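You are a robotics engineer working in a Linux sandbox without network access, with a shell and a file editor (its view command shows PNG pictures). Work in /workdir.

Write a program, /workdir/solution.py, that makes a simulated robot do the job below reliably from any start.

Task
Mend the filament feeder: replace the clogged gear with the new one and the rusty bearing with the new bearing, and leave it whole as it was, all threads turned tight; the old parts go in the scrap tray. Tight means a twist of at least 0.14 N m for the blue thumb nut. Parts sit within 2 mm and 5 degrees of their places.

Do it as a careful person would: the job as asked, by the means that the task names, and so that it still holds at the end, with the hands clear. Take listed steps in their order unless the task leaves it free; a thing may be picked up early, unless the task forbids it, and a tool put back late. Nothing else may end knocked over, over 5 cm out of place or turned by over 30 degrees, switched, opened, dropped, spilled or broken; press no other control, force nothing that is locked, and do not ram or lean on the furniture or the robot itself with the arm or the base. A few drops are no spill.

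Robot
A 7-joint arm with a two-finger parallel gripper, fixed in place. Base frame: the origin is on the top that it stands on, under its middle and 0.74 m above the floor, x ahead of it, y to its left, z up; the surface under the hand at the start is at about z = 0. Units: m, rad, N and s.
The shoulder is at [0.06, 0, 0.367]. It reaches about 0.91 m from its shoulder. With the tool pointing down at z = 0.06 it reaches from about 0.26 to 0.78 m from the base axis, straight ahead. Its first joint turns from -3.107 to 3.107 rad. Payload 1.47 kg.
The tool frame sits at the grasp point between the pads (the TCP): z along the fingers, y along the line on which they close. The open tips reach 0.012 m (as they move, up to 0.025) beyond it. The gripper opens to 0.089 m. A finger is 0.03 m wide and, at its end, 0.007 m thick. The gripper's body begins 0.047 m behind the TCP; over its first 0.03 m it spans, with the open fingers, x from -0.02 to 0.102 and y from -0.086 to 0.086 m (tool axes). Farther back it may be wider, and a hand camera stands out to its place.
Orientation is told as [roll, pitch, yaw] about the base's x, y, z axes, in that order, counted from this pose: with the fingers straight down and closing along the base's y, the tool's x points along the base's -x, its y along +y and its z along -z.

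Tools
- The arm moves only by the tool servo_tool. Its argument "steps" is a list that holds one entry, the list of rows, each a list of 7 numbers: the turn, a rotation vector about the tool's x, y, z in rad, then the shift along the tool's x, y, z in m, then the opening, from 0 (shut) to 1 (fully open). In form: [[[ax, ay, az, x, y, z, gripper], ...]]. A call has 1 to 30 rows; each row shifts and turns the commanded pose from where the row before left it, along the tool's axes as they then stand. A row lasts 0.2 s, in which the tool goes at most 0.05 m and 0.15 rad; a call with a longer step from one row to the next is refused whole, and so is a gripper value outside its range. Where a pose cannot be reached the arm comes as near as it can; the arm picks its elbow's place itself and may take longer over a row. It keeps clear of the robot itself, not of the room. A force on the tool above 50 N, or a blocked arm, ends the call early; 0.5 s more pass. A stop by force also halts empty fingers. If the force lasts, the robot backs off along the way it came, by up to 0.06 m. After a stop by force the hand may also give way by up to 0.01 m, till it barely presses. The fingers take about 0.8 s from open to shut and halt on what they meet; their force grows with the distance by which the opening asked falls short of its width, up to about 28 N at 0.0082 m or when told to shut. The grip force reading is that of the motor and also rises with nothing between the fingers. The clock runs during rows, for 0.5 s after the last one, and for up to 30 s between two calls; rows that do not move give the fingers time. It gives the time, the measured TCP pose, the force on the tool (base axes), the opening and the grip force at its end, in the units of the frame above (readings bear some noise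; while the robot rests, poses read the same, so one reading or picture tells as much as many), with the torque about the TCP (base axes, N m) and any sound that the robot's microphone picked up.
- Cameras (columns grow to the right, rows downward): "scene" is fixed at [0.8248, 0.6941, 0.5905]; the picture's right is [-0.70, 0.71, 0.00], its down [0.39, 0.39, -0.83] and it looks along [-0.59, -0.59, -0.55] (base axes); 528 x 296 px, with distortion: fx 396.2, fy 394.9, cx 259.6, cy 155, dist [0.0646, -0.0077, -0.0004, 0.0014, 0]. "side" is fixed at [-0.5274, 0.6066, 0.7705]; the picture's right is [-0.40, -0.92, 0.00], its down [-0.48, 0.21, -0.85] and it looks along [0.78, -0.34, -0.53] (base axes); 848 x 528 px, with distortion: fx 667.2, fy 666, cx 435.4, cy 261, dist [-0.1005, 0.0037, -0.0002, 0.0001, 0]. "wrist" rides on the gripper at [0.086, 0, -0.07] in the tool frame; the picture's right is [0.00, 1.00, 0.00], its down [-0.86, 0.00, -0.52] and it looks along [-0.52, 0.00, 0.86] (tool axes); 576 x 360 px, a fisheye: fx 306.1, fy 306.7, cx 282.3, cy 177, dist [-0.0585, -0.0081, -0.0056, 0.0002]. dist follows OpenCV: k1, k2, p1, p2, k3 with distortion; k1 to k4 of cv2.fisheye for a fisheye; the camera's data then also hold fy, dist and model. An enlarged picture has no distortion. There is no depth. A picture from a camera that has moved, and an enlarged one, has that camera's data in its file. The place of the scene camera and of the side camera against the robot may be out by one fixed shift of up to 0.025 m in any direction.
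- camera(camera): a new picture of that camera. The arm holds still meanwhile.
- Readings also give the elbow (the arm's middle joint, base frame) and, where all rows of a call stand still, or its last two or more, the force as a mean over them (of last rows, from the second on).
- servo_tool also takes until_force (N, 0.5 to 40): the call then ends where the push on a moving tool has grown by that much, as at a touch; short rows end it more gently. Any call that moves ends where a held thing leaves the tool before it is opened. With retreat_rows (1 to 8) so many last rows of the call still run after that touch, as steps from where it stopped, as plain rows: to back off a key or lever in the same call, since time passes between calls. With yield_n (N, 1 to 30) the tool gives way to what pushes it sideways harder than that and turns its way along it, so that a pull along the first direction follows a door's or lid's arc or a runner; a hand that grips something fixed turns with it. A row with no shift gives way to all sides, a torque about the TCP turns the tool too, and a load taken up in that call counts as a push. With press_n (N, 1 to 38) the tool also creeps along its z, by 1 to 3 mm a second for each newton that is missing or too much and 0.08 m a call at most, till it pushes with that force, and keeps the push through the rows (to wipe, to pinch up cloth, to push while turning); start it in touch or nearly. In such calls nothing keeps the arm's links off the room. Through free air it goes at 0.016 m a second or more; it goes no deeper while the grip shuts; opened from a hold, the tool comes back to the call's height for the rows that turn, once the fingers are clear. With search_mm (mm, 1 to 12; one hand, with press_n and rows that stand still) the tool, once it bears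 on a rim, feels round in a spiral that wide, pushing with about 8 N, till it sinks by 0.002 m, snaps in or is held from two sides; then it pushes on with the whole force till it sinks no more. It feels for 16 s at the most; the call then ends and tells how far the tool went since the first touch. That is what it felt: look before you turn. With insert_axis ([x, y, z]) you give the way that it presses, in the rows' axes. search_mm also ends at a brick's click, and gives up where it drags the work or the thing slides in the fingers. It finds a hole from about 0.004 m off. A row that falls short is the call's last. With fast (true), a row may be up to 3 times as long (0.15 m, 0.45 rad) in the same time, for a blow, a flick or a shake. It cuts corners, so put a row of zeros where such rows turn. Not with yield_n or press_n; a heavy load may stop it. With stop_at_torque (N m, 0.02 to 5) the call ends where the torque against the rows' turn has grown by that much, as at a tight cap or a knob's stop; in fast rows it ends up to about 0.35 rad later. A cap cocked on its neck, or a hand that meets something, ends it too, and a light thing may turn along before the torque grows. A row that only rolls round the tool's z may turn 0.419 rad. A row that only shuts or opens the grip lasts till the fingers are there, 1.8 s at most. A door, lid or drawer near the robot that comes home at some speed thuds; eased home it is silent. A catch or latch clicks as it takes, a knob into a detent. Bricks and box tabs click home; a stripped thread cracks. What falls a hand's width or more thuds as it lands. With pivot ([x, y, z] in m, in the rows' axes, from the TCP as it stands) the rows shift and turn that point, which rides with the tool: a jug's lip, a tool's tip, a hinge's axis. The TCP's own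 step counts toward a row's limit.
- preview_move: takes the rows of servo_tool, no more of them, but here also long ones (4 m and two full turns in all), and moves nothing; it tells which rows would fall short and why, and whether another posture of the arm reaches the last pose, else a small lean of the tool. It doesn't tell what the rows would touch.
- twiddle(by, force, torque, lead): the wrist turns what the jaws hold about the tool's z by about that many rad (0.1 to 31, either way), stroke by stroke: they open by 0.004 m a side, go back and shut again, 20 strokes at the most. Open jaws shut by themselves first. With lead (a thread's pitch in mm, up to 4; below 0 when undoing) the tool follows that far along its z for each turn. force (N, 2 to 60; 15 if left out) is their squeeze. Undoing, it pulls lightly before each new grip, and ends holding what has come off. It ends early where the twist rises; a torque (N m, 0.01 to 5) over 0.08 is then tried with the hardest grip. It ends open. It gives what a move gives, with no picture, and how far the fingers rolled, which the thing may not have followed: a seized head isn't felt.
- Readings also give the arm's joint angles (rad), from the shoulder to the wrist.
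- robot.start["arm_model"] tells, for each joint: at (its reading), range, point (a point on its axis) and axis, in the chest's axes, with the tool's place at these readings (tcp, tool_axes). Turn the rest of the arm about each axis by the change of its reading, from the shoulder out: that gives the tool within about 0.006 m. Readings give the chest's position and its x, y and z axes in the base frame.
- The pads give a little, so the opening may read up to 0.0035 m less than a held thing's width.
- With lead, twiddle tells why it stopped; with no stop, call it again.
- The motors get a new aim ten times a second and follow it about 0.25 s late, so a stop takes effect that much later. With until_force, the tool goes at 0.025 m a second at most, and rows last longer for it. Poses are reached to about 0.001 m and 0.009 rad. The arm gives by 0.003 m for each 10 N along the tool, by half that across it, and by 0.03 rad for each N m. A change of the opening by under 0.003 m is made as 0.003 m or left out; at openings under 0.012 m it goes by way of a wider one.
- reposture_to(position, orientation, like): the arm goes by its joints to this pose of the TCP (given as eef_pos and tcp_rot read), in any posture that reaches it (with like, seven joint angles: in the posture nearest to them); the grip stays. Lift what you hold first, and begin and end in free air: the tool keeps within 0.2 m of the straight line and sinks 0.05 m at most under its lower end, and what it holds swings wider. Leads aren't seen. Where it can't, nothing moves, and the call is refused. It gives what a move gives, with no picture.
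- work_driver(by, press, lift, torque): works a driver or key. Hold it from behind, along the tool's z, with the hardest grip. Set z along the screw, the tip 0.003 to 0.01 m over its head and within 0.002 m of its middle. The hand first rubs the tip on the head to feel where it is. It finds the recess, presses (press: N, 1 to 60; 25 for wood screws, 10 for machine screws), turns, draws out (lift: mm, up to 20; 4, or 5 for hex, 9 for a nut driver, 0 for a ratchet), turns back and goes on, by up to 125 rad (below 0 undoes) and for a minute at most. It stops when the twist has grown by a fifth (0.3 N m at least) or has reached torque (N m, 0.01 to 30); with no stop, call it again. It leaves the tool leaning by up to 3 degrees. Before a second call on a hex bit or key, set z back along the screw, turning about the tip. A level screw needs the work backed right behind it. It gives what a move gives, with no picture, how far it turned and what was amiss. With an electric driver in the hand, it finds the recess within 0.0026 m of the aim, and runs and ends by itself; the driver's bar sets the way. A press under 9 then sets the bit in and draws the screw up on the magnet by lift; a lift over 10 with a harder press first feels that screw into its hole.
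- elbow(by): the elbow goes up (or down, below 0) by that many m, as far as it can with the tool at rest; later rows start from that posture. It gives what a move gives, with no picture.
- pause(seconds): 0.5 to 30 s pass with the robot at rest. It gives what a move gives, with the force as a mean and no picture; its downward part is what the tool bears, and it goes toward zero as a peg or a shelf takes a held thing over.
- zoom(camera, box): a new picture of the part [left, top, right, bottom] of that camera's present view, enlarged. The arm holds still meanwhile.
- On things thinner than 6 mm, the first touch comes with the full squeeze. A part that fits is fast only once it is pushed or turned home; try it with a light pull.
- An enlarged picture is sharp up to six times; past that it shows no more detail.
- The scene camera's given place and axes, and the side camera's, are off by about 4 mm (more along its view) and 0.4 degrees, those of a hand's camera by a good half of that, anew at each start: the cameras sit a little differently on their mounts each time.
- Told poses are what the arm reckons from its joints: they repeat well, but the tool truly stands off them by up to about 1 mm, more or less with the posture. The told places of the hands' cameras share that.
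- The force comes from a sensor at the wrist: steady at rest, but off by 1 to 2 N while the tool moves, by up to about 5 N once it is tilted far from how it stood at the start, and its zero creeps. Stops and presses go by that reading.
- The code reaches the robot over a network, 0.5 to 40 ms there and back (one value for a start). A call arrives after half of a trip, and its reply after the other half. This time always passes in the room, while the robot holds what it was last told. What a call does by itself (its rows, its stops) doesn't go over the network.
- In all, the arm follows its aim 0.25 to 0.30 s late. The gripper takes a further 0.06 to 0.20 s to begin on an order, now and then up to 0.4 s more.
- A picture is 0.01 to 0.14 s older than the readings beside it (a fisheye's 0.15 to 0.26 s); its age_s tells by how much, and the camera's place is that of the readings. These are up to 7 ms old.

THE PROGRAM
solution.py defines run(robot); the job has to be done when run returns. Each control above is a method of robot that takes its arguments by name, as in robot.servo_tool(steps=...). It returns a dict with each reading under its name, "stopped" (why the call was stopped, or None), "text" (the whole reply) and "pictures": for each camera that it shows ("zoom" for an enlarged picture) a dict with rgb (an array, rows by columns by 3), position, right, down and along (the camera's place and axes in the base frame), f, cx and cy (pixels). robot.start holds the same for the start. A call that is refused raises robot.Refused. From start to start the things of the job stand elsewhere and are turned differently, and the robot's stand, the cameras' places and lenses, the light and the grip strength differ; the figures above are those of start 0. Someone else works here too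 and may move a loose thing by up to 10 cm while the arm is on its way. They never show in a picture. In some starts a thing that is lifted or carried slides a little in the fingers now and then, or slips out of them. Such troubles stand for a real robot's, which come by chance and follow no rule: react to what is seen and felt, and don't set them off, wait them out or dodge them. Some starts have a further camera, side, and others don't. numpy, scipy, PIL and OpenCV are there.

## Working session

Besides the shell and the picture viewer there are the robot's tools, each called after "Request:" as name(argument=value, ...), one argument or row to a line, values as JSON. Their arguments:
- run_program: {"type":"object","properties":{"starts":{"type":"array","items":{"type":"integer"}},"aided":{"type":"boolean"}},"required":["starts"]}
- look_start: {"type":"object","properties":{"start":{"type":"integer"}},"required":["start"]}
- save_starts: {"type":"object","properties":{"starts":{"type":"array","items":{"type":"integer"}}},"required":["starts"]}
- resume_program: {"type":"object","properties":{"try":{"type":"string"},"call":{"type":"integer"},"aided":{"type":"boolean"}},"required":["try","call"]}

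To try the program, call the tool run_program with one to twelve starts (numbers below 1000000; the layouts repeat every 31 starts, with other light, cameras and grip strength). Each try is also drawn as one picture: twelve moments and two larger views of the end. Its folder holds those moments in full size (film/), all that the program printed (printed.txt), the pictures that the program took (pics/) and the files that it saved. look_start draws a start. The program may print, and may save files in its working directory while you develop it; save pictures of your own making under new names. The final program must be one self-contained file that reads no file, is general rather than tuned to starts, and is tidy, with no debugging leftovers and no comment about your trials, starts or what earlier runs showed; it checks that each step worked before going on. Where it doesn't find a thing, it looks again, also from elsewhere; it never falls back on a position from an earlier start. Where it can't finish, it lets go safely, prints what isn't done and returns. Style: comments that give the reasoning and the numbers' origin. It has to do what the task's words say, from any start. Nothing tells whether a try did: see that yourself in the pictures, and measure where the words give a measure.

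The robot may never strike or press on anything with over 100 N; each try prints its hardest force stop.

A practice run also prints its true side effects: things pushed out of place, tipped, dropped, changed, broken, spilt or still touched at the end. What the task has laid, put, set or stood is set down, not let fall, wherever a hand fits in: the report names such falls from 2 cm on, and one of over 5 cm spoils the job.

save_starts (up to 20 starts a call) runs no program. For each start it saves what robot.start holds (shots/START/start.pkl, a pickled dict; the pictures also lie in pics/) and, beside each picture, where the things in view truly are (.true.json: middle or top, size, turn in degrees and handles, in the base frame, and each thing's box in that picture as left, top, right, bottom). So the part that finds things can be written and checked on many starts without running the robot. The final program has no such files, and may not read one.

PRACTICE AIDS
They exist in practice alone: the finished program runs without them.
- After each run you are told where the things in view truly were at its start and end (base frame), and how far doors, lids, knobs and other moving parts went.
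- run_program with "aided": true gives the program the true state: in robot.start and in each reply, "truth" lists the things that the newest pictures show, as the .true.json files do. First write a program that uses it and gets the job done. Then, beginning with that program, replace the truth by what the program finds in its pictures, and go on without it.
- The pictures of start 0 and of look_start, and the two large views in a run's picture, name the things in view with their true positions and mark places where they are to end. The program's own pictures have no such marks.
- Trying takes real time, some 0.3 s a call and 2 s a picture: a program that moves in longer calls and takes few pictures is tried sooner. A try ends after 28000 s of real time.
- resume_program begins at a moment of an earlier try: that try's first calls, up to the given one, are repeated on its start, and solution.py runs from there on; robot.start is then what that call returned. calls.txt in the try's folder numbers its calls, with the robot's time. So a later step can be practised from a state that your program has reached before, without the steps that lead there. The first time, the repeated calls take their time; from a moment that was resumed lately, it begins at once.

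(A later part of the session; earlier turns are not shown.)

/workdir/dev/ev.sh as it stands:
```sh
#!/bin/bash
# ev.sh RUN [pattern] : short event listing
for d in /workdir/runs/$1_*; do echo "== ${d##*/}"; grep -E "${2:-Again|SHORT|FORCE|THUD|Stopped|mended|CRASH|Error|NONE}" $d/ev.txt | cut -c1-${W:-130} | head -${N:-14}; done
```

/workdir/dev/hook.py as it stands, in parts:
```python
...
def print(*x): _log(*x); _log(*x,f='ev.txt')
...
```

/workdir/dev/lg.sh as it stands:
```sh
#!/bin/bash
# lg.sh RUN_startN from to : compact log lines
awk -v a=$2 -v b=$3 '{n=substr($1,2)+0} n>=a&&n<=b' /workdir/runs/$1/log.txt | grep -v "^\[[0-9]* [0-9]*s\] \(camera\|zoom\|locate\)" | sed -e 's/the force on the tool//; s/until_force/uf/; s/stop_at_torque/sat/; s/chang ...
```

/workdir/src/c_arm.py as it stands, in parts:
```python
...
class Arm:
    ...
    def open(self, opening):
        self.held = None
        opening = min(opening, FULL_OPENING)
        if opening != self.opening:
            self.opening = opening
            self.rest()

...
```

Request:
run_program(
  starts=[18,6,7,24,28,30,9,2],
  aided=true,
)

```text
start 18: the program ran to its end; ended at 1005 s after 658 calls; force stops 0; side effects: none; picture: runs/035_start18/film.png
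truly, at the start (base frame, m): new gear middle [0.366, -0.126, 0.008], turned 44.0 degrees; new bearing middle [0.482, -0.174, 0.006], turned 85.0 degrees; feeder cover middle [0.392, -0.216, 0.072], turned 135.0 degrees; blue thumb nut middle [0.424, -0.247, 0.082], turned 135.0 degrees; blue thumb nut middle [0.361, -0.184, 0.082], turned 135.0 degrees; red hand knob middle [0.392, -0.216, 0.085], turned 135.0 degrees; feeder scrap top [0.209, -0.074, 0.004], turned 135.0 degrees; leaflet middle [0.202, -0.384, 0.133], turned 139.0 degrees; scrap tray middle [0.209, -0.074, 0.014], turned 135.0 degrees; spares block middle [0.562, -0.329, 0.006], turned 135.0 degrees
truly, at the end (base frame, m): new gear middle [0.393, -0.216, 0.057], turned 49.0 degrees; new bearing middle [0.379, -0.202, 0.057], turned 60.0 degrees; feeder cover middle [0.393, -0.215, 0.072], turned 135.0 degrees; blue thumb nut middle [0.424, -0.247, 0.083], turned 159.0 degrees; blue thumb nut middle [0.361, -0.184, 0.082], turned 139.0 degrees; red hand knob middle [0.392, -0.216, 0.085], turned 121.0 degrees; clogged gear middle [0.194, -0.056, 0.012], turned 127.0 degrees; rusty bearing middle [0.22, -0.091, 0.01], turned 148.0 degrees; feeder scrap top [0.209, -0.074, 0.004], turned 135.0 degrees; scrap tray middle [0.209, -0.074, 0.014], turned 135.0 degrees; leaflet middle [0.202, -0.384, 0.133], turned 139.0 degrees; pleated filter middle [0.078, 0.134, 0.025], turned 137.0 degrees; spares block middle [0.562, -0.329, 0.006], turned 135.0 degrees; filter grille middle [0.124, 0.209, 0.025], turned 138.0 degrees; carbon cartridge middle [0.081, 0.258, 0.025], turned 140.0 degrees

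start 6: the program ran to its end; ended at 1012 s after 709 calls; force stops 0; side effects: none; picture: runs/035_start6/film.png
truly, at the start (base frame, m): new gear middle [0.232, -0.183, 0.008], turned 66.0 degrees; new bearing middle [0.423, 0.033, 0.006], turned 150.0 degrees; feeder cover middle [0.35, 0.103, 0.072], turned 45.0 degrees; blue thumb nut middle [0.318, 0.071, 0.082], turned 45.0 degrees; blue thumb nut middle [0.382, 0.134, 0.082], turned 45.0 degrees; red hand knob middle [0.35, 0.103, 0.085], turned 45.0 degrees; feeder scrap top [0.464, 0.188, 0.004], turned 128.0 degrees; scrap tray middle [0.464, 0.188, 0.014], turned 128.0 degrees; leaflet middle [0.255, 0.362, 0.133], turned 64.0 degrees; spares block middle [0.237, -0.067, 0.006], turned 45.0 degrees
truly, at the end (base frame, m): new gear middle [0.35, 0.103, 0.057], turned 160.0 degrees; new bearing middle [0.364, 0.117, 0.057], turned -173.0 degrees; feeder cover middle [0.35, 0.103, 0.071], turned 45.0 degrees; blue thumb nut middle [0.318, 0.071, 0.083], turned 79.0 degrees; blue thumb nut middle [0.382, 0.134, 0.082], turned 57.0 degrees; red hand knob middle [0.35, 0.103, 0.085], turned 37.0 degrees; clogged gear middle [0.477, 0.17, 0.012], turned 31.0 degrees; rusty bearing middle [0.448, 0.205, 0.01], turned 30.0 degrees; feeder scrap top [0.464, 0.188, 0.004], turned 129.0 degrees; scrap tray middle [0.464, 0.188, 0.014], turned 129.0 degrees; leaflet middle [0.255, 0.362, 0.133], turned 64.0 degrees; spares block middle [0.237, -0.067, 0.006], turned 45.0 degrees

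start 7: the program ran to its end; ended at 951 s after 652 calls; force stops 0; side effects: none; picture: runs/035_start7/film.png
truly, at the start (base frame, m): new gear middle [0.285, -0.425, 0.008], turned -102.0 degrees; new bearing middle [0.223, -0.185, 0.006], turned -62.0 degrees; feeder cover middle [0.18, -0.286, 0.072], turned 135.0 degrees; blue thumb nut middle [0.212, -0.318, 0.082], turned 135.0 degrees; blue thumb nut middle [0.149, -0.255, 0.082], turned 135.0 degrees; red hand knob middle [0.18, -0.286, 0.085], turned 135.0 degrees; feeder scrap top [0.074, -0.209, 0.004], turned -143.0 degrees; spares block middle [0.35, -0.399, 0.006], turned 135.0 degrees; scrap tray middle [0.074, -0.209, 0.014], turned -143.0 degrees; leaflet middle [-0.027, -0.453, 0.133], turned 142.0 degrees
truly, at the end (base frame, m): new gear middle [0.18, -0.287, 0.057], turned -57.0 degrees; new bearing middle [0.167, -0.273, 0.057], turned -57.0 degrees; feeder cover middle [0.181, -0.286, 0.071], turned 135.0 degrees; blue thumb nut middle [0.212, -0.318, 0.083], turned 54.0 degrees; blue thumb nut middle [0.149, -0.255, 0.082], turned 145.0 degrees; red hand knob middle [0.18, -0.286, 0.085], turned 132.0 degrees; clogged gear middle [0.105, -0.212, 0.012], turned 105.0 degrees; rusty bearing middle [0.068, -0.238, 0.01], turned 120.0 degrees; feeder scrap top [0.074, -0.209, 0.004], turned -143.0 degrees; scrap tray middle [0.074, -0.209, 0.014], turned -143.0 degrees; leaflet middle [-0.027, -0.453, 0.133], turned 142.0 degrees; spares block middle [0.35, -0.399, 0.006], turned 135.0 degrees

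start 24: the program ran to its end; ended at 1029 s after 682 calls; force stops 0; side effects: none; picture: runs/035_start24/film.png
truly, at the start (base frame, m): new gear middle [0.131, -0.433, 0.008], turned -107.0 degrees; new bearing middle [0.218, -0.362, 0.012], turned -174.0 degrees; feeder cover middle [0.225, -0.43, 0.072], turned 90.0 degrees; blue thumb nut middle [0.225, -0.475, 0.082], turned 90.0 degrees; blue thumb nut middle [0.225, -0.385, 0.082], turned 90.0 degrees; red hand knob middle [0.225, -0.43, 0.085], turned 90.0 degrees; feeder scrap top [0.195, -0.2, 0.004], turned 90.0 degrees; scrap tray middle [0.195, -0.2, 0.014], turned 90.0 degrees; pleated filter middle [0.25, 0.04, 0.025], turned 92.0 degrees; filter grille middle [0.335, 0.06, 0.025], turned 93.0 degrees; leaflet middle [-0.055, -0.505, 0.133], turned 89.0 degrees
truly, at the end (base frame, m): new gear middle [0.225, -0.43, 0.057], turned -117.0 degrees; new bearing middle [0.225, -0.41, 0.057], turned -175.0 degrees; feeder cover middle [0.225, -0.431, 0.071], turned 90.0 degrees; blue thumb nut middle [0.225, -0.475, 0.083], turned 110.0 degrees; blue thumb nut middle [0.225, -0.385, 0.082], turned 102.0 degrees; red hand knob middle [0.225, -0.43, 0.085], turned 80.0 degrees; clogged gear middle [0.224, -0.224, 0.012], turned -172.0 degrees; rusty bearing middle [0.194, -0.222, 0.01], turned 125.0 degrees; feeder scrap top [0.195, -0.2, 0.004], turned 90.0 degrees; scrap tray middle [0.195, -0.2, 0.014], turned 90.0 degrees; pleated filter middle [0.25, 0.04, 0.025], turned 92.0 degrees; filter grille middle [0.335, 0.06, 0.025], turned 93.0 degrees; filter fan middle [0.22, 0.12, 0.025], turned 88.0 degrees; carbon cartridge middle [0.34, 0.125, 0.025], turned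 95.0 degrees; leaflet middle [-0.055, -0.505, 0.133], turned 89.0 degrees; filter grille middle [0.125, 0.155, 0.025], turned 94.0 degrees

start 28: the program ran to its end; ended at 1096 s after 730 calls; force stops 0; side effects: none; picture: runs/035_start28/film.png
truly, at the start (base frame, m): new gear middle [0.186, -0.358, 0.008], turned -159.0 degrees; new bearing middle [0.226, -0.721, 0.006], turned 41.0 degrees; feeder cover middle [0.225, -0.43, 0.072], turned 90.0 degrees; blue thumb nut middle [0.225, -0.475, 0.082], turned 90.0 degrees; blue thumb nut middle [0.225, -0.385, 0.082], turned 90.0 degrees; red hand knob middle [0.225, -0.43, 0.085], turned 90.0 degrees; feeder scrap top [0.195, -0.2, 0.004], turned 90.0 degrees; filter grille middle [0.335, 0.06, 0.025], turned 93.0 degrees; scrap tray middle [0.195, -0.2, 0.014], turned 90.0 degrees; pleated filter middle [0.25, 0.04, 0.025], turned 92.0 degrees; carbon cartridge middle [0.34, 0.125, 0.025], turned 95.0 degrees
truly, at the end (base frame, m): new bearing middle [0.225, -0.411, 0.057], turned 16.0 degrees; feeder cover middle [0.225, -0.431, 0.071], turned 90.0 degrees; blue thumb nut middle [0.225, -0.475, 0.083], turned 117.0 degrees; blue thumb nut middle [0.225, -0.385, 0.082], turned 74.0 degrees; red hand knob middle [0.225, -0.43, 0.085], turned 87.0 degrees; clogged gear middle [0.224, -0.222, 0.012], turned 173.0 degrees; rusty bearing middle [0.194, -0.222, 0.01], turned 120.0 degrees; feeder scrap top [0.195, -0.2, 0.004], turned 90.0 degrees; scrap tray middle [0.195, -0.2, 0.014], turned 90.0 degrees; pleated filter middle [0.25, 0.04, 0.025], turned 92.0 degrees; filter grille middle [0.335, 0.06, 0.025], turned 93.0 degrees; filter fan middle [0.22, 0.12, 0.025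], turned 88.0 degrees; leaflet middle [-0.046, -0.493, 0.133], turned 83.0 degrees; carbon cartridge middle [0.34, 0.125, 0.025], turned 95.0 degrees; filter grille middle [0.125, 0.155, 0.025], turned 94.0 degrees; carbon cartridge middle [0.23, 0.19, 0.025], turned 87.0 degrees

start 30: the program ran to its end; ended at 1017 s after 671 calls; force stops 0; side effects: none; picture: runs/035_start30/film.png
truly, at the start (base frame, m): new gear middle [0.381, 0.245, 0.008], turned 170.0 degrees; new bearing middle [0.446, 0.136, 0.01], turned 16.0 degrees; feeder cover middle [0.43, 0.175, 0.072], turned 180.0 degrees; blue thumb nut middle [0.475, 0.175, 0.082], turned 180.0 degrees; blue thumb nut middle [0.385, 0.175, 0.082], turned 180.0 degrees; red hand knob middle [0.43, 0.175, 0.085], turned 180.0 degrees; rusty bearing middle [0.41, 0.175, 0.057], turned 180.0 degrees; feeder scrap top [0.34, 0.088, 0.004], turned 123.0 degrees; leaflet middle [0.372, -0.144, 0.133], turned -174.0 degrees; scrap tray middle [0.34, 0.088, 0.014], turned 123.0 degrees
truly, at the end (base frame, m): new gear middle [0.43, 0.175, 0.057], turned 130.0 degrees; new bearing middle [0.411, 0.175, 0.056], turned -71.0 degrees; feeder cover middle [0.43, 0.175, 0.071], turned 180.0 degrees; blue thumb nut middle [0.385, 0.175, 0.082], turned -159.0 degrees; blue thumb nut middle [0.475, 0.175, 0.083], turned 148.0 degrees; red hand knob middle [0.43, 0.175, 0.085], turned 175.0 degrees; clogged gear middle [0.328, 0.107, 0.012], turned -166.0 degrees; rusty bearing middle [0.35, 0.067, 0.01], turned -165.0 degrees; feeder scrap top [0.34, 0.088, 0.004], turned 123.0 degrees; scrap tray middle [0.34, 0.088, 0.014], turned 123.0 degrees; leaflet middle [0.372, -0.144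, 0.133], turned -174.0 degrees; spares block middle [0.63, 0.215, 0.006], turned 180.0 degrees; pleated filter middle [-0.04, 0.2, 0.025], turned -178.0 degrees; filter grille middle [-0.06, 0.285, 0.025], turned -177.0 degrees

start 9: the program ran to its end; ended at 1190 s after 847 calls; force stops 0; side effects: none; picture: runs/035_start9/film.png
truly, at the start (base frame, m): new gear middle [0.413, 0.335, 0.008], turned -75.0 degrees; new bearing middle [0.629, 0.179, 0.006], turned -117.0 degrees; feeder cover middle [0.38, 0.275, 0.072], turned 180.0 degrees; blue thumb nut middle [0.425, 0.275, 0.082], turned 180.0 degrees; blue thumb nut middle [0.335, 0.275, 0.082], turned 180.0 degrees; red hand knob middle [0.38, 0.275, 0.085], turned 180.0 degrees; rusty bearing middle [0.36, 0.275, 0.057], turned 180.0 degrees; feeder scrap top [0.15, 0.245, 0.004], turned 180.0 degrees; scrap tray middle [0.15, 0.245, 0.014], turned 180.0 degrees; pleated filter middle [-0.09, 0.3, 0.025], turned -178.0 degrees; filter grille middle [-0.11, 0.385, 0.025], turned -177.0 degrees; carbon cartridge middle [-0.175, 0.39, 0.025], turned -175.0 degrees; filter fan middle [-0.17, 0.27, 0.025], turned 178.0 degrees
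truly, at the end (base frame, m): new gear middle [0.38, 0.275, 0.057], turned -126.0 degrees; new bearing middle [0.361, 0.275, 0.058], turned -146.0 degrees; feeder cover middle [0.381, 0.275, 0.072], turned 180.0 degrees; blue thumb nut middle [0.335, 0.275, 0.082], turned -164.0 degrees; blue thumb nut middle [0.425, 0.275, 0.083], turned -164.0 degrees; red hand knob middle [0.38, 0.275, 0.085], turned -178.0 degrees; clogged gear middle [0.127, 0.252, 0.012], turned -104.0 degrees; rusty bearing middle [0.172, 0.258, 0.01], turned -120.0 degrees; feeder scrap top [0.15, 0.245, 0.004], turned 180.0 degrees; scrap tray middle [0.15, 0.245, 0.014], turned 180.0 degrees; pleated filter middle [-0.09, 0.3, 0.025], turned -178.0 degrees; filter grille middle [-0.11, 0.385, 0.025], turned -177.0 degrees; filter fan middle [-0.17, 0.27, 0.025], turned 178.0 degrees; carbon cartridge middle [-0.175, 0.39, 0.025], turned -175.0 degrees; filter grille middle [-0.205, 0.175, 0.025], turned -176.0 degrees; carbon cartridge middle [-0.24, 0.28, 0.025], turned 177.0 degrees

start 2: the program ran to its end; ended at 1133 s after 781 calls; force stops 1, the hardest at 143 N; side effects: none; picture: runs/035_start2/film.png
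truly, at the start (base frame, m): new gear middle [0.216, -0.242, 0.008], turned -104.0 degrees; new bearing middle [0.38, -0.166, 0.006], turned -81.0 degrees; feeder cover middle [0.27, -0.125, 0.072], turned 0.0 degrees; blue thumb nut middle [0.225, -0.125, 0.082], turned 0.0 degrees; blue thumb nut middle [0.315, -0.125, 0.082], turned 0.0 degrees; red hand knob middle [0.27, -0.125, 0.085], turned 0.0 degrees; rusty bearing middle [0.29, -0.125, 0.057], turned 0.0 degrees; feeder scrap top [0.5, -0.095, 0.004], turned 0.0 degrees
truly, at the end (base frame, m): new gear middle [0.27, -0.125, 0.057], turned -45.0 degrees; new bearing middle [0.29, -0.125, 0.057], turned -52.0 degrees; feeder cover middle [0.27, -0.125, 0.071], turned 0.0 degrees; blue thumb nut middle [0.225, -0.125, 0.083], turned 40.0 degrees; blue thumb nut middle [0.315, -0.125, 0.082], turned 23.0 degrees; red hand knob middle [0.27, -0.125, 0.085], turned -3.0 degrees; clogged gear middle [0.522, -0.095, 0.012], turned -15.0 degrees; rusty bearing middle [0.478, -0.094, 0.01], turned -15.0 degrees; feeder scrap top [0.5, -0.095, 0.004], turned 0.0 degrees; scrap tray middle [0.5, -0.095, 0.014], turned 0.0 degrees; pleated filter middle [0.74, -0.15, 0.025], turned 2.0 degrees; filter grille middle [0.76, -0.235, 0.025], turned 3.0 degrees; filter fan middle [0.82, -0.12, 0.025], turned -2.0 degrees; leaflet middle [0.365, 0.192, 0.133], turned -7.0 degrees; carbon cartridge middle [0.825, -0.24, 0.025], turned 5.0 degrees; filter grille middle [0.855, -0.025, 0.025], turned 4.0 degrees
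```

```bash
cd /workdir; cp solution.py dev/sol_035_dev.py; W=170 N=20 dev/ev.sh 035 "Again|SHORT|FORCE|THUD|Stopped|CRASH|Error|NONE|False|spiral"; grep -h pushed runs/035_*/ev.txt | awk '{printf $4" "}'
```

```text
== 035_start18
[328 501s] spiral new gear
== 035_start2
[233 328s] THUD travel<put_on_table<lay_aside
[233 328s] Again: the thumb nut left the fingers.
[422 629s] FORCE move<rise<mount stopped in row 2: the force on the tool passed its limit at 143 N (the read
[422 629s] Again: the hand has met something.
[503 714s] spiral new bearing
== 035_start24
[347 521s] spiral new gear
== 035_start28
[333 495s] Again: the new gear is no longer where it was.
[350 518s] measure new gear [ 0.186 -0.357  0.008] NONE
[404 607s] Again: the new bearing needs a straighter grip.
== 035_start30
[644 989s] spiral hand knob
== 035_start6
[35 40s] measure new gear [ 0.191 -0.217 -0.03 ] NONE
[57 60s] measure new gear [ 0.212 -0.212 -0.021] NONE
[362 518s] spiral new gear
[681 984s] spiral hand knob
== 035_start7
[327 482s] spiral new gear
[630 928s] spiral hand knob
== 035_start9
[343 501s] spiral new gear
[442 609s] spiral new bearing
[469 641s] Again: the new bearing is not down on its seat.
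[522 718s] Again: the new bearing is not down on its seat.
[819 1160s] spiral hand knob
0.6 28.8 23.4 24.9 18.8 0.4 27.2 21.0 28.8 18.3 20.9 26.1 18.6 -0.6 16.9 47.2 21.5 37.5 24.2 
```

```bash
cd /workdir && dev/lg.sh 035_start2 400 424 | cut -c1-150; echo; dev/lg.sh 035_start9 440 469 | cut -c1-130
```

```text
[400] lower<slide_on 2  p=[.2899,-.1244,.0944] r=[-.002,-.002,-3.14] F=[-.1,-.1,.3] o=.0221 Mz=-.01 e=41,0  
[401] lower<slide_on 2  p=[.2899,-.1244,.0944] r=[-.002,-.002,-3.14] F=[.0,-.2,.4] o=.0221 Mz=.0 e=41,0  
[402] lower<slide_on 2  p=[.2895,-.1254,.0953] r=[-.002,-.002,-3.14] F=[-.1,-.4,.3] o=.0221 Mz=.0 e=40,0  
[403] move<feel<slide_on 12 {'uf': 6} p=[.2892,-.1251,.0891] r=[-.002,-.002,-3.14] F=[-.1,-.2,.8] o=.0221 Mz=.0 e=50,0   row 9:  touch
[404] wiggle 30  p=[.2898,-.1252,.079] r=[-.002,-.002,-3.133] F=[-3.4,2.7,13.6] o=.0216 Mz=.07 e=68,0  
[405] rest<open 1  p=[.2897,-.1252,.0789] r=[-.002,-.002,-3.133] F=[.1,.1,.3] o=.032 Mz=.01 e=68,0  
[406] move<press_home 4  p=[.2889,-.1247,.105] r=[-.002,-.002,-3.141] F=[-.3,-.1,.4] o=.032 Mz=.0 e=23,-1  
[407] rest<open<press_home 1  p=[.2891,-.1248,.105] r=[-.002,.0,-3.141] F=[-.2,-.2,.4] o=.0141 Mz=.0 e=23,-1  
[408] move<lower<press_home 2 {'uf': 5} p=[.2917,-.1249,.0991] r=[-.002,-.002,-3.141] F=[-.2,-.2,.6] o=.0141 Mz=.0 e=35,0  
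[409] rest<lower<press_home 1  p=[.2916,-.125,.0992] r=[-.002,.0,-3.141] F=[.1,.2,.5] o=.0141 Mz=.0 e=35,0  
[410] move<feel<press_home 16 {'uf': 3} p=[.2913,-.125,.0888] r=[-.002,-.002,3.142] F=[-.2,.0,1.0] o=.0141 Mz=.0 e=52,0   row 13:  touch
[411] push_until<press_home 1  p=[.2914,-.1251,.0888] r=[-.002,-.002,3.142] F=[-.8,.3,3.9] o=.0141 Mz=-.01 e=52,0  
[412] push_until<press_home 1  p=[.2914,-.1253,.0888] r=[.0,-.002,3.142] F=[-1.7,.4,6.9] o=.0141 Mz=-.01 e=53,0  
[413] push_until<press_home 1  p=[.2914,-.1253,.0887] r=[.0,-.002,-3.142] F=[-2.0,.7,7.1] o=.0141 Mz=-.01 e=53,0  
[414] push_until<press_home 1  p=[.2914,-.1254,.0887] r=[-.002,-.002,-3.142] F=[-2.8,1.4,1.6] o=.0141 Mz=.0 e=53,0  
[415] push_until<press_home 1  p=[.2914,-.1252,.0887] r=[.0,-.004,3.14] F=[-4.9,.1,14.0] o=.0141 Mz=.01 e=53,0  
[416] push_until<press_home 1  p=[.2914,-.1254,.0887] r=[-.002,-.002,3.141] F=[-4.8,2.1,16.9] o=.0144 Mz=-.01 e=53,0  
[417] push_until<press_home 1  p=[.2914,-.1253,.0886] r=[.0,-.004,3.14] F=[-6.9,1.0,2.7] o=.0144 Mz=.0 e=53,0  
[418] push_until<press_home 1  p=[.2916,-.1256,.0887] r=[-.002,-.003,-3.142] F=[-6.5,3.1,23.2] o=.0147 Mz=.0 e=53,0  
[419] push_until<press_home 1  p=[.2917,-.1254,.0884] r=[-.002,-.004,3.141] F=[-8.4,1.7,26.0] o=.0147 Mz=.0 e=54,0  
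[420] push_until<press_home 1  p=[.2917,-.1254,.0883] r=[-.002,-.005,3.141] F=[-8.3,1.9,25.6] o=.0147 Mz=-.01 e=54,0  
[421] push_until<press_home 1  p=[.2918,-.1251,.0855] r=[.004,-.002,-3.139] F=[-6.7,2.6,23.4] o=.0259 Mz=.02 e=58,0  
[421] pushed 23.4
[421] home new bearing .0855
[422] FORCE move<rise stopped in row 2:  passed its limit at 143 N (the read
[422] move<rise 4  p=[.2922,-.1255,.0872] r=[-.001,-.005,-3.136] F=[.0,.0,.9] o=.0099 Mz=.02 e=55,0   row 2:  passed its limit at 143 N (the
[422] Again: the hand has met something.
[423] move<rise<withdraw 3  p=[.2914,-.1251,.1452] r=[.0,-.003,-3.136] F=[-.1,-.1,.3] o=.0141 Mz=.0 e=-36,-2  
[424] rest<open<take_off 1  p=[.2916,-.1251,.1451] r=[-.001,-.003,-3.136] F=[.0,-.2,.1] o=.0339 Mz=.0 e=-36,-2  

[440] feel_round<slide_on 1  p=[.36,.2751,.0884] r=[.004,-.007,-3.14] F=[-7.0,-1.7,6.6] o=.0219 Mz=.01 e=140,12  
[441] feel_round<slide_on 1  p=[.36,.2751,.0884] r=[.004,-.007,-3.14] F=[-7.2,-1.6,6.9] o=.0219 Mz=.01 e=140,12  
[442] feel_round<slide_on 1  p=[.3598,.275,.0884] r=[.0,.002,3.142] F=[-.4,.1,1.0] o=.0219 Mz=.02 e=139,12  
[442] spiral new bearing
[443] move<feel<slide_on 5 {'uf': 6} p=[.3598,.275,.0884] r=[.001,.002,3.142] F=[.0,-.1,.8] o=.0219 Mz=.02 e=139,12   row 3:  touc
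[444] wiggle 30  p=[.3609,.2749,.0798] r=[.003,.0,3.138] F=[-2.4,-4.6,13.1] o=.0219 Mz=.12 e=147,13  
[445] rest<open 1  p=[.3608,.2748,.0796] r=[.003,.0,3.138] F=[.1,.2,.5] o=.032 Mz=.02 e=147,13  
[446] move<press_home 4  p=[.36,.2752,.105] r=[.003,.0,3.138] F=[.0,.0,.0] o=.032 Mz=.0 e=126,10  
[447] rest<open<press_home 1  p=[.36,.2751,.1049] r=[.003,.0,3.138] F=[.2,.1,.1] o=.0139 Mz=.0 e=126,10  
[448] move<lower<press_home 2 {'uf': 5} p=[.3582,.2744,.0986] r=[.003,.0,3.138] F=[.3,.2,.5] o=.0139 Mz=.0 e=129,11  
[449] rest<lower<press_home 1  p=[.3579,.2742,.0983] r=[.003,.0,3.138] F=[.2,.1,.4] o=.0139 Mz=.0 e=129,11  
[450] lower<press_home 2  p=[.3579,.2739,.0997] r=[.003,.0,3.138] F=[.3,.0,.3] o=.0139 Mz=.0 e=128,10  
[451] lower<press_home 2  p=[.3579,.2741,.0984] r=[.003,.0,3.138] F=[.1,.0,.3] o=.0139 Mz=.0 e=129,10  
[452] lower<press_home 2  p=[.358,.2741,.0995] r=[.003,.0,3.138] F=[.1,-.1,.4] o=.0139 Mz=.01 e=129,10  
[453] lower<press_home 2  p=[.3579,.2741,.0994] r=[.003,.0,3.138] F=[.2,-.1,.4] o=.0139 Mz=.01 e=129,10  
[454] move<feel<press_home 17 {'uf': 3} p=[.3577,.2738,.0899] r=[.003,.0,3.138] F=[.4,.2,.7] o=.0139 Mz=.01 e=136,11   row 11:  to
[455] push_until<press_home 1  p=[.3577,.2739,.0899] r=[.002,.0,3.138] F=[-.5,-.4,3.2] o=.0139 Mz=.02 e=136,11  
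[456] push_until<press_home 1  p=[.3577,.2739,.0899] r=[.002,.002,3.138] F=[-1.3,-1.2,5.8] o=.0139 Mz=.01 e=136,11  
[457] push_until<press_home 1  p=[.3577,.274,.0898] r=[.002,.002,3.138] F=[-2.0,-1.9,8.3] o=.0139 Mz=.01 e=136,11  
[458] push_until<press_home 1  p=[.3577,.2741,.0898] r=[.002,.002,3.138] F=[-2.0,-1.8,8.1] o=.0139 Mz=.02 e=136,11  
[459] push_until<press_home 1  p=[.3577,.2742,.0897] r=[.002,.002,3.138] F=[-2.9,-2.5,1.8] o=.0145 Mz=.02 e=137,12  
[460] push_until<press_home 1  p=[.3578,.2746,.09] r=[.002,.002,3.138] F=[-3.6,-3.2,13.3] o=.0145 Mz=.01 e=138,11  
[461] push_until<press_home 1  p=[.3578,.2748,.0899] r=[.003,.002,3.138] F=[-4.5,-4.1,16.2] o=.0148 Mz=.02 e=138,11  
[462] push_until<press_home 1  p=[.3583,.2765,.0898] r=[.001,.005,3.136] F=[-2.9,-1.6,16.0] o=.0136 Mz=.0 e=138,12  
[463] push_until<press_home 1  p=[.3584,.2765,.0897] r=[.001,.005,3.136] F=[-4.2,-2.0,18.9] o=.0136 Mz=-.02 e=138,11  
[464] push_until<press_home 1  p=[.3584,.2766,.0897] r=[.001,.005,3.136] F=[-4.1,-1.9,18.9] o=.0136 Mz=-.03 e=138,11  
[465] push_until<press_home 1  p=[.3584,.2764,.0897] r=[.001,.005,3.136] F=[-4.4,-1.7,2.5] o=.0139 Mz=-.02 e=138,11  
[466] push_until<press_home 1  p=[.3584,.2769,.0896] r=[.001,.005,3.136] F=[-5.6,-2.6,23.5] o=.0139 Mz=-.03 e=138,11  
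[467] push_until<press_home 1  p=[.3584,.2769,.0895] r=[.001,.005,3.136] F=[-5.9,-2.8,25.6] o=.0145 Mz=-.02 e=138,11  
[468] push_until<press_home 1  p=[.3584,.2769,.0893] r=[.001,.005,3.136] F=[-6.5,-3.3,27.8] o=.0148 Mz=-.03 e=138,11  
[469] push_until<press_home 1  p=[.3588,.277,.0886] r=[-.003,.0,3.136] F=[-7.9,-11.0,47.2] o=.0104 Mz=-.05 e=139,11  
[469] pushed 47.2
[469] Again: the new bearing is not down on its seat.
```

```bash
cd /workdir && python - <<'EOF'
import re,glob
for d in sorted(glob.glob('runs/035_*')):
    cur=[]
    for l in open(d+'/log.txt'):
        if 'push_until' in l:
            F=eval(re.search(r'F=(\S+)',l)[1]); o=float(re.search(r' o=(\S+)',l)[1]); cur.append((F[2],o))
        elif 'pushed' in l:
            if cur and cur[0][1]<.005: print(d[9:],' '.join(f'{f:.0f}' for f,o in cur),'o',max(o for f,o in cur))
            cur=[]
    w=[re.sub(r'.*\] (wiggle\S*).* p=\[\S*,(\S*)\] r.* F=(\S*).* (Mz=\S*).*\n',r'\2 \3 \4',l) for l in open(d+'/log.txt') if 'wiggle<mount' in l]
    t=[re.sub(r'.* p=\[\S*,(\S*)\] r.*\n',r'\1',l) for l in open(d+'/log.txt') if 'feel<press_home' in l]
    print('   ',w,t)
EOF
```

```text
start18 2 4 4 6 9 12 14 17 20 20 22 25 27 29 o 0.0
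    ['0.0777 [-2.8,-0.8,8.0] Mz=0.05'] ['0.089', '0.0874', '0.101', '0.1141', '0.1141', '0.1175']
start2 4 7 10 10 14 17 19 o 0.0
    ['0.079 [-3.4,2.7,13.6] Mz=0.07', '0.0786 [-2.2,0.7,12.9] Mz=0.05'] ['0.0891', '0.0888', '0.0884', '0.1013', '0.1143', '0.1142', '0.1177']
start24 2 5 5 7 10 12 14 17 17 19 21 24 26 27 o 0.0
    ['0.0823 [-1.7,0.4,7.0] Mz=0.05'] ['0.0891', '0.0879', '0.1011', '0.1142', '0.1143', '0.1178']
start28 3 6 8 8 10 12 15 17 19 19 22 24 26 28 29 o 0.0
    ['0.0786 [-1.6,4.5,11.3] Mz=0.08'] ['0.0891', '0.0882', '0.1013', '0.1142', '0.114', '0.1174']
start30 3 5 8 8 10 13 15 18 18 20 21 o 0.0
    ['0.0825 [-3.7,-1.8,10.4] Mz=0.04'] ['0.0886', '0.0891', '0.1009', '0.114', '0.114', '0.1174']
start6 1 4 6 6 9 12 15 18 18 19 o 0.0
    ['0.0796 [-3.6,-2.2,13.1] Mz=0.06'] ['0.0889', '0.0892', '0.1011', '0.1142', '0.1144', '0.118']
start7 2 5 8 7 10 13 16 17 o 0.0
    ['0.0776 [-1.3,3.4,13.7] Mz=0.08'] ['0.089', '0.0871', '0.101', '0.1143', '0.1141', '0.1178']
start9 2 5 8 7 10 12 15 17 20 20 22 24 24 o 0.0
    ['0.0798 [-2.4,-4.6,13.1] Mz=0.12', '0.0804 [-3.3,-2.6,12.4] Mz=0.11', '0.0798 [-2.2,-1.8,12.0] Mz=0.12'] ['0.0888', '0.0899', '0.0917', '0.0911', '0.1011', '0.1141', '0.1141', '0.1175']
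```

```bash
cd /workdir; cat > dev/sp.py <<'EOF'
import re,glob,sys
for d in sorted(glob.glob(f'runs/{sys.argv[1]}_*')):
    cur=[];last=None
    for l in open(d+'/log.txt'):
        if 'feel_round' in l or 'feel<slide_on' in l:
            F=eval(re.search(r'F=(\S+)',l)[1]); p=eval(re.search(r'p=(\S+)',l)[1])
            if 'feel_round' in l: cur.append((F,p))
            else: last=(F,p)
        elif 'spiral' in l:
            print(d[9:],l.split()[-1],'z0',last[1][2],len(cur),'d',[round((a-b)*1000,1) for a,b in zip(cur[-1][1],last[1])],' '.join(f'{((F[0]-last[0][0])**2+(F[1]-last[0][1])**2)**.5:.0f}/{F[2]:.0f}' for F,p in cur[::max(1,len(cur)//10)]));cur=[]
EOF
python dev/sp.py 035; grep -h "calib\|measure new" runs/035_*/ev.txt | grep -v NONE | sed 's/.*s\] //' | cut -c1-100 | head -24
```

```text
start18 gear z0 0.117 3 d [0.0, 0.1, -2.3] 2/5 0/0 0/0
start2 bearing z0 0.0892 65 d [0.1, 0.3, -1.3] 2/4 5/5 2/3 4/6 5/1 5/3 7/6 7/5 8/1 5/1 11/3
start24 gear z0 0.1132 4 d [-0.2, 0.0, -2.5] 2/5 2/5 2/0 1/0
start30 knob z0 0.1125 10 d [-0.6, 0.3, -2.1] 2/5 2/6 2/5 4/6 5/7 4/6 3/5 1/5 2/0 2/0
start6 gear z0 0.1133 8 d [-0.1, -1.2, -3.1] 2/6 2/5 4/6 4/7 4/6 4/7 2/-0 1/-1
start6 knob z0 0.1126 10 d [-0.4, -0.7, -1.8] 2/4 2/4 2/4 4/4 4/5 4/6 3/5 2/4 2/-2 1/-2
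start7 gear z0 0.1169 2 d [0.0, 0.1, -2.0] 0/-1 0/-1
start7 knob z0 0.1171 2 d [-0.2, 0.0, -2.3] 1/-2 1/-1
start9 gear z0 0.1178 2 d [-0.5, 0.2, -2.2] 1/0 1/0
start9 bearing z0 0.0895 65 d [0.2, 0.7, -1.1] 2/6 3/5 4/6 5/6 1/3 5/7 7/8 5/4 3/3 6/7 8/7
start9 knob z0 0.1173 10 d [-0.3, -0.2, -2.4] 1/3 1/2 1/5 1/4 2/3 2/4 2/4 2/3 3/0 2/-1
calib [ 2.9  1.1 -4.3  0.2  0.6 -1.2] 0.09 tilt 0/0 err [ 0.3  1.3 -0. ] 134.87
measure new gear [ 0.357 -0.116 -0.007] tilt 0/0 err [-0.2  0.5 -0.5]
measure new bearing [ 0.487 -0.178  0.019] tilt 0/0 err [-0.4  0.6 -0.5]
measure new gear [ 0.366 -0.125  0.008] tilt 0/0 err [-0.1  0.7 -0.5]
measure new bearing [ 0.482 -0.173  0.006] tilt 0/0 err [-0.5  0.6 -0.5]
calib [-0.8 -0.6 -2.4 -2.8 -2.6 -5.9] 0.08 tilt 0/0 err [-0.3  0.1  0. ] 0.14
measure new gear [ 0.183 -0.234 -0.025] tilt 0/0 err [-0.3 -0.2 -0.5]
measure new bearing [ 0.397 -0.178  0.035] tilt 0/0 err [-0.6 -0.1 -0.5]
measure new gear [ 0.216 -0.242  0.008] tilt 0/0 err [-0.1  0.1 -0.5]
measure new bearing [ 0.379 -0.166  0.006] tilt 0/0 err [-0.7 -0.1 -0.5]
calib [1.1 1.  0.4 1.3 2.7 2.1] 0.09 tilt 0/0 err [ 0.5 -0.2 -0. ] 89.98
measure new gear [ 0.134 -0.438  0.017] tilt 0/0 err [ 0.1 -0.3 -0.5]
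measure new bearing [ 0.216 -0.355 -0.019] tilt 13/14 err [ 0.1 -0.2  0.7]
measure new gear [ 0.131 -0.433  0.008] tilt 0/0 err [ 0.  -0.2 -0.5]
measure new bearing [ 0.218 -0.362  0.013] tilt 13/14 err [ 0.3 -0.5  0.1]
calib [-0.6  0.4 -1.4  1.1 -1.4  3.4] 0.11 tilt 0/0 err [-0.   0.3 -0. ] 90.04
measure new gear [ 0.187 -0.362  0.022] tilt 0/0 err [ 0.   1.1 -0.5]
measure new bearing [ 0.23  -0.718  0.037] tilt 0/0 err [-0.   0.7 -0.5]
measure new gear [ 0.186 -0.357  0.008] tilt 0/0 err [-0.2  0.9 -0.5]
measure new gear [ 0.113 -0.328  0.028] tilt 0/0 err [ 0.3  0.5 -0.5]
measure new bearing [ 0.226 -0.72   0.006] tilt 0/0 err [-0.1  0.7 -0.5]
measure new bearing [ 0.305 -0.5    0.005] tilt 0/0 err [ 0.4  0.9 -0.5]
calib [ 0.4  1.7 -0.5  3.8 -0.7 -2.2] 0.1 tilt 0/0 err [0.2 0.3 0. ] 0.17
measure new gear [ 0.362  0.243 -0.02 ] tilt 0/0 err [-0.3  0.9 -0.5]
```

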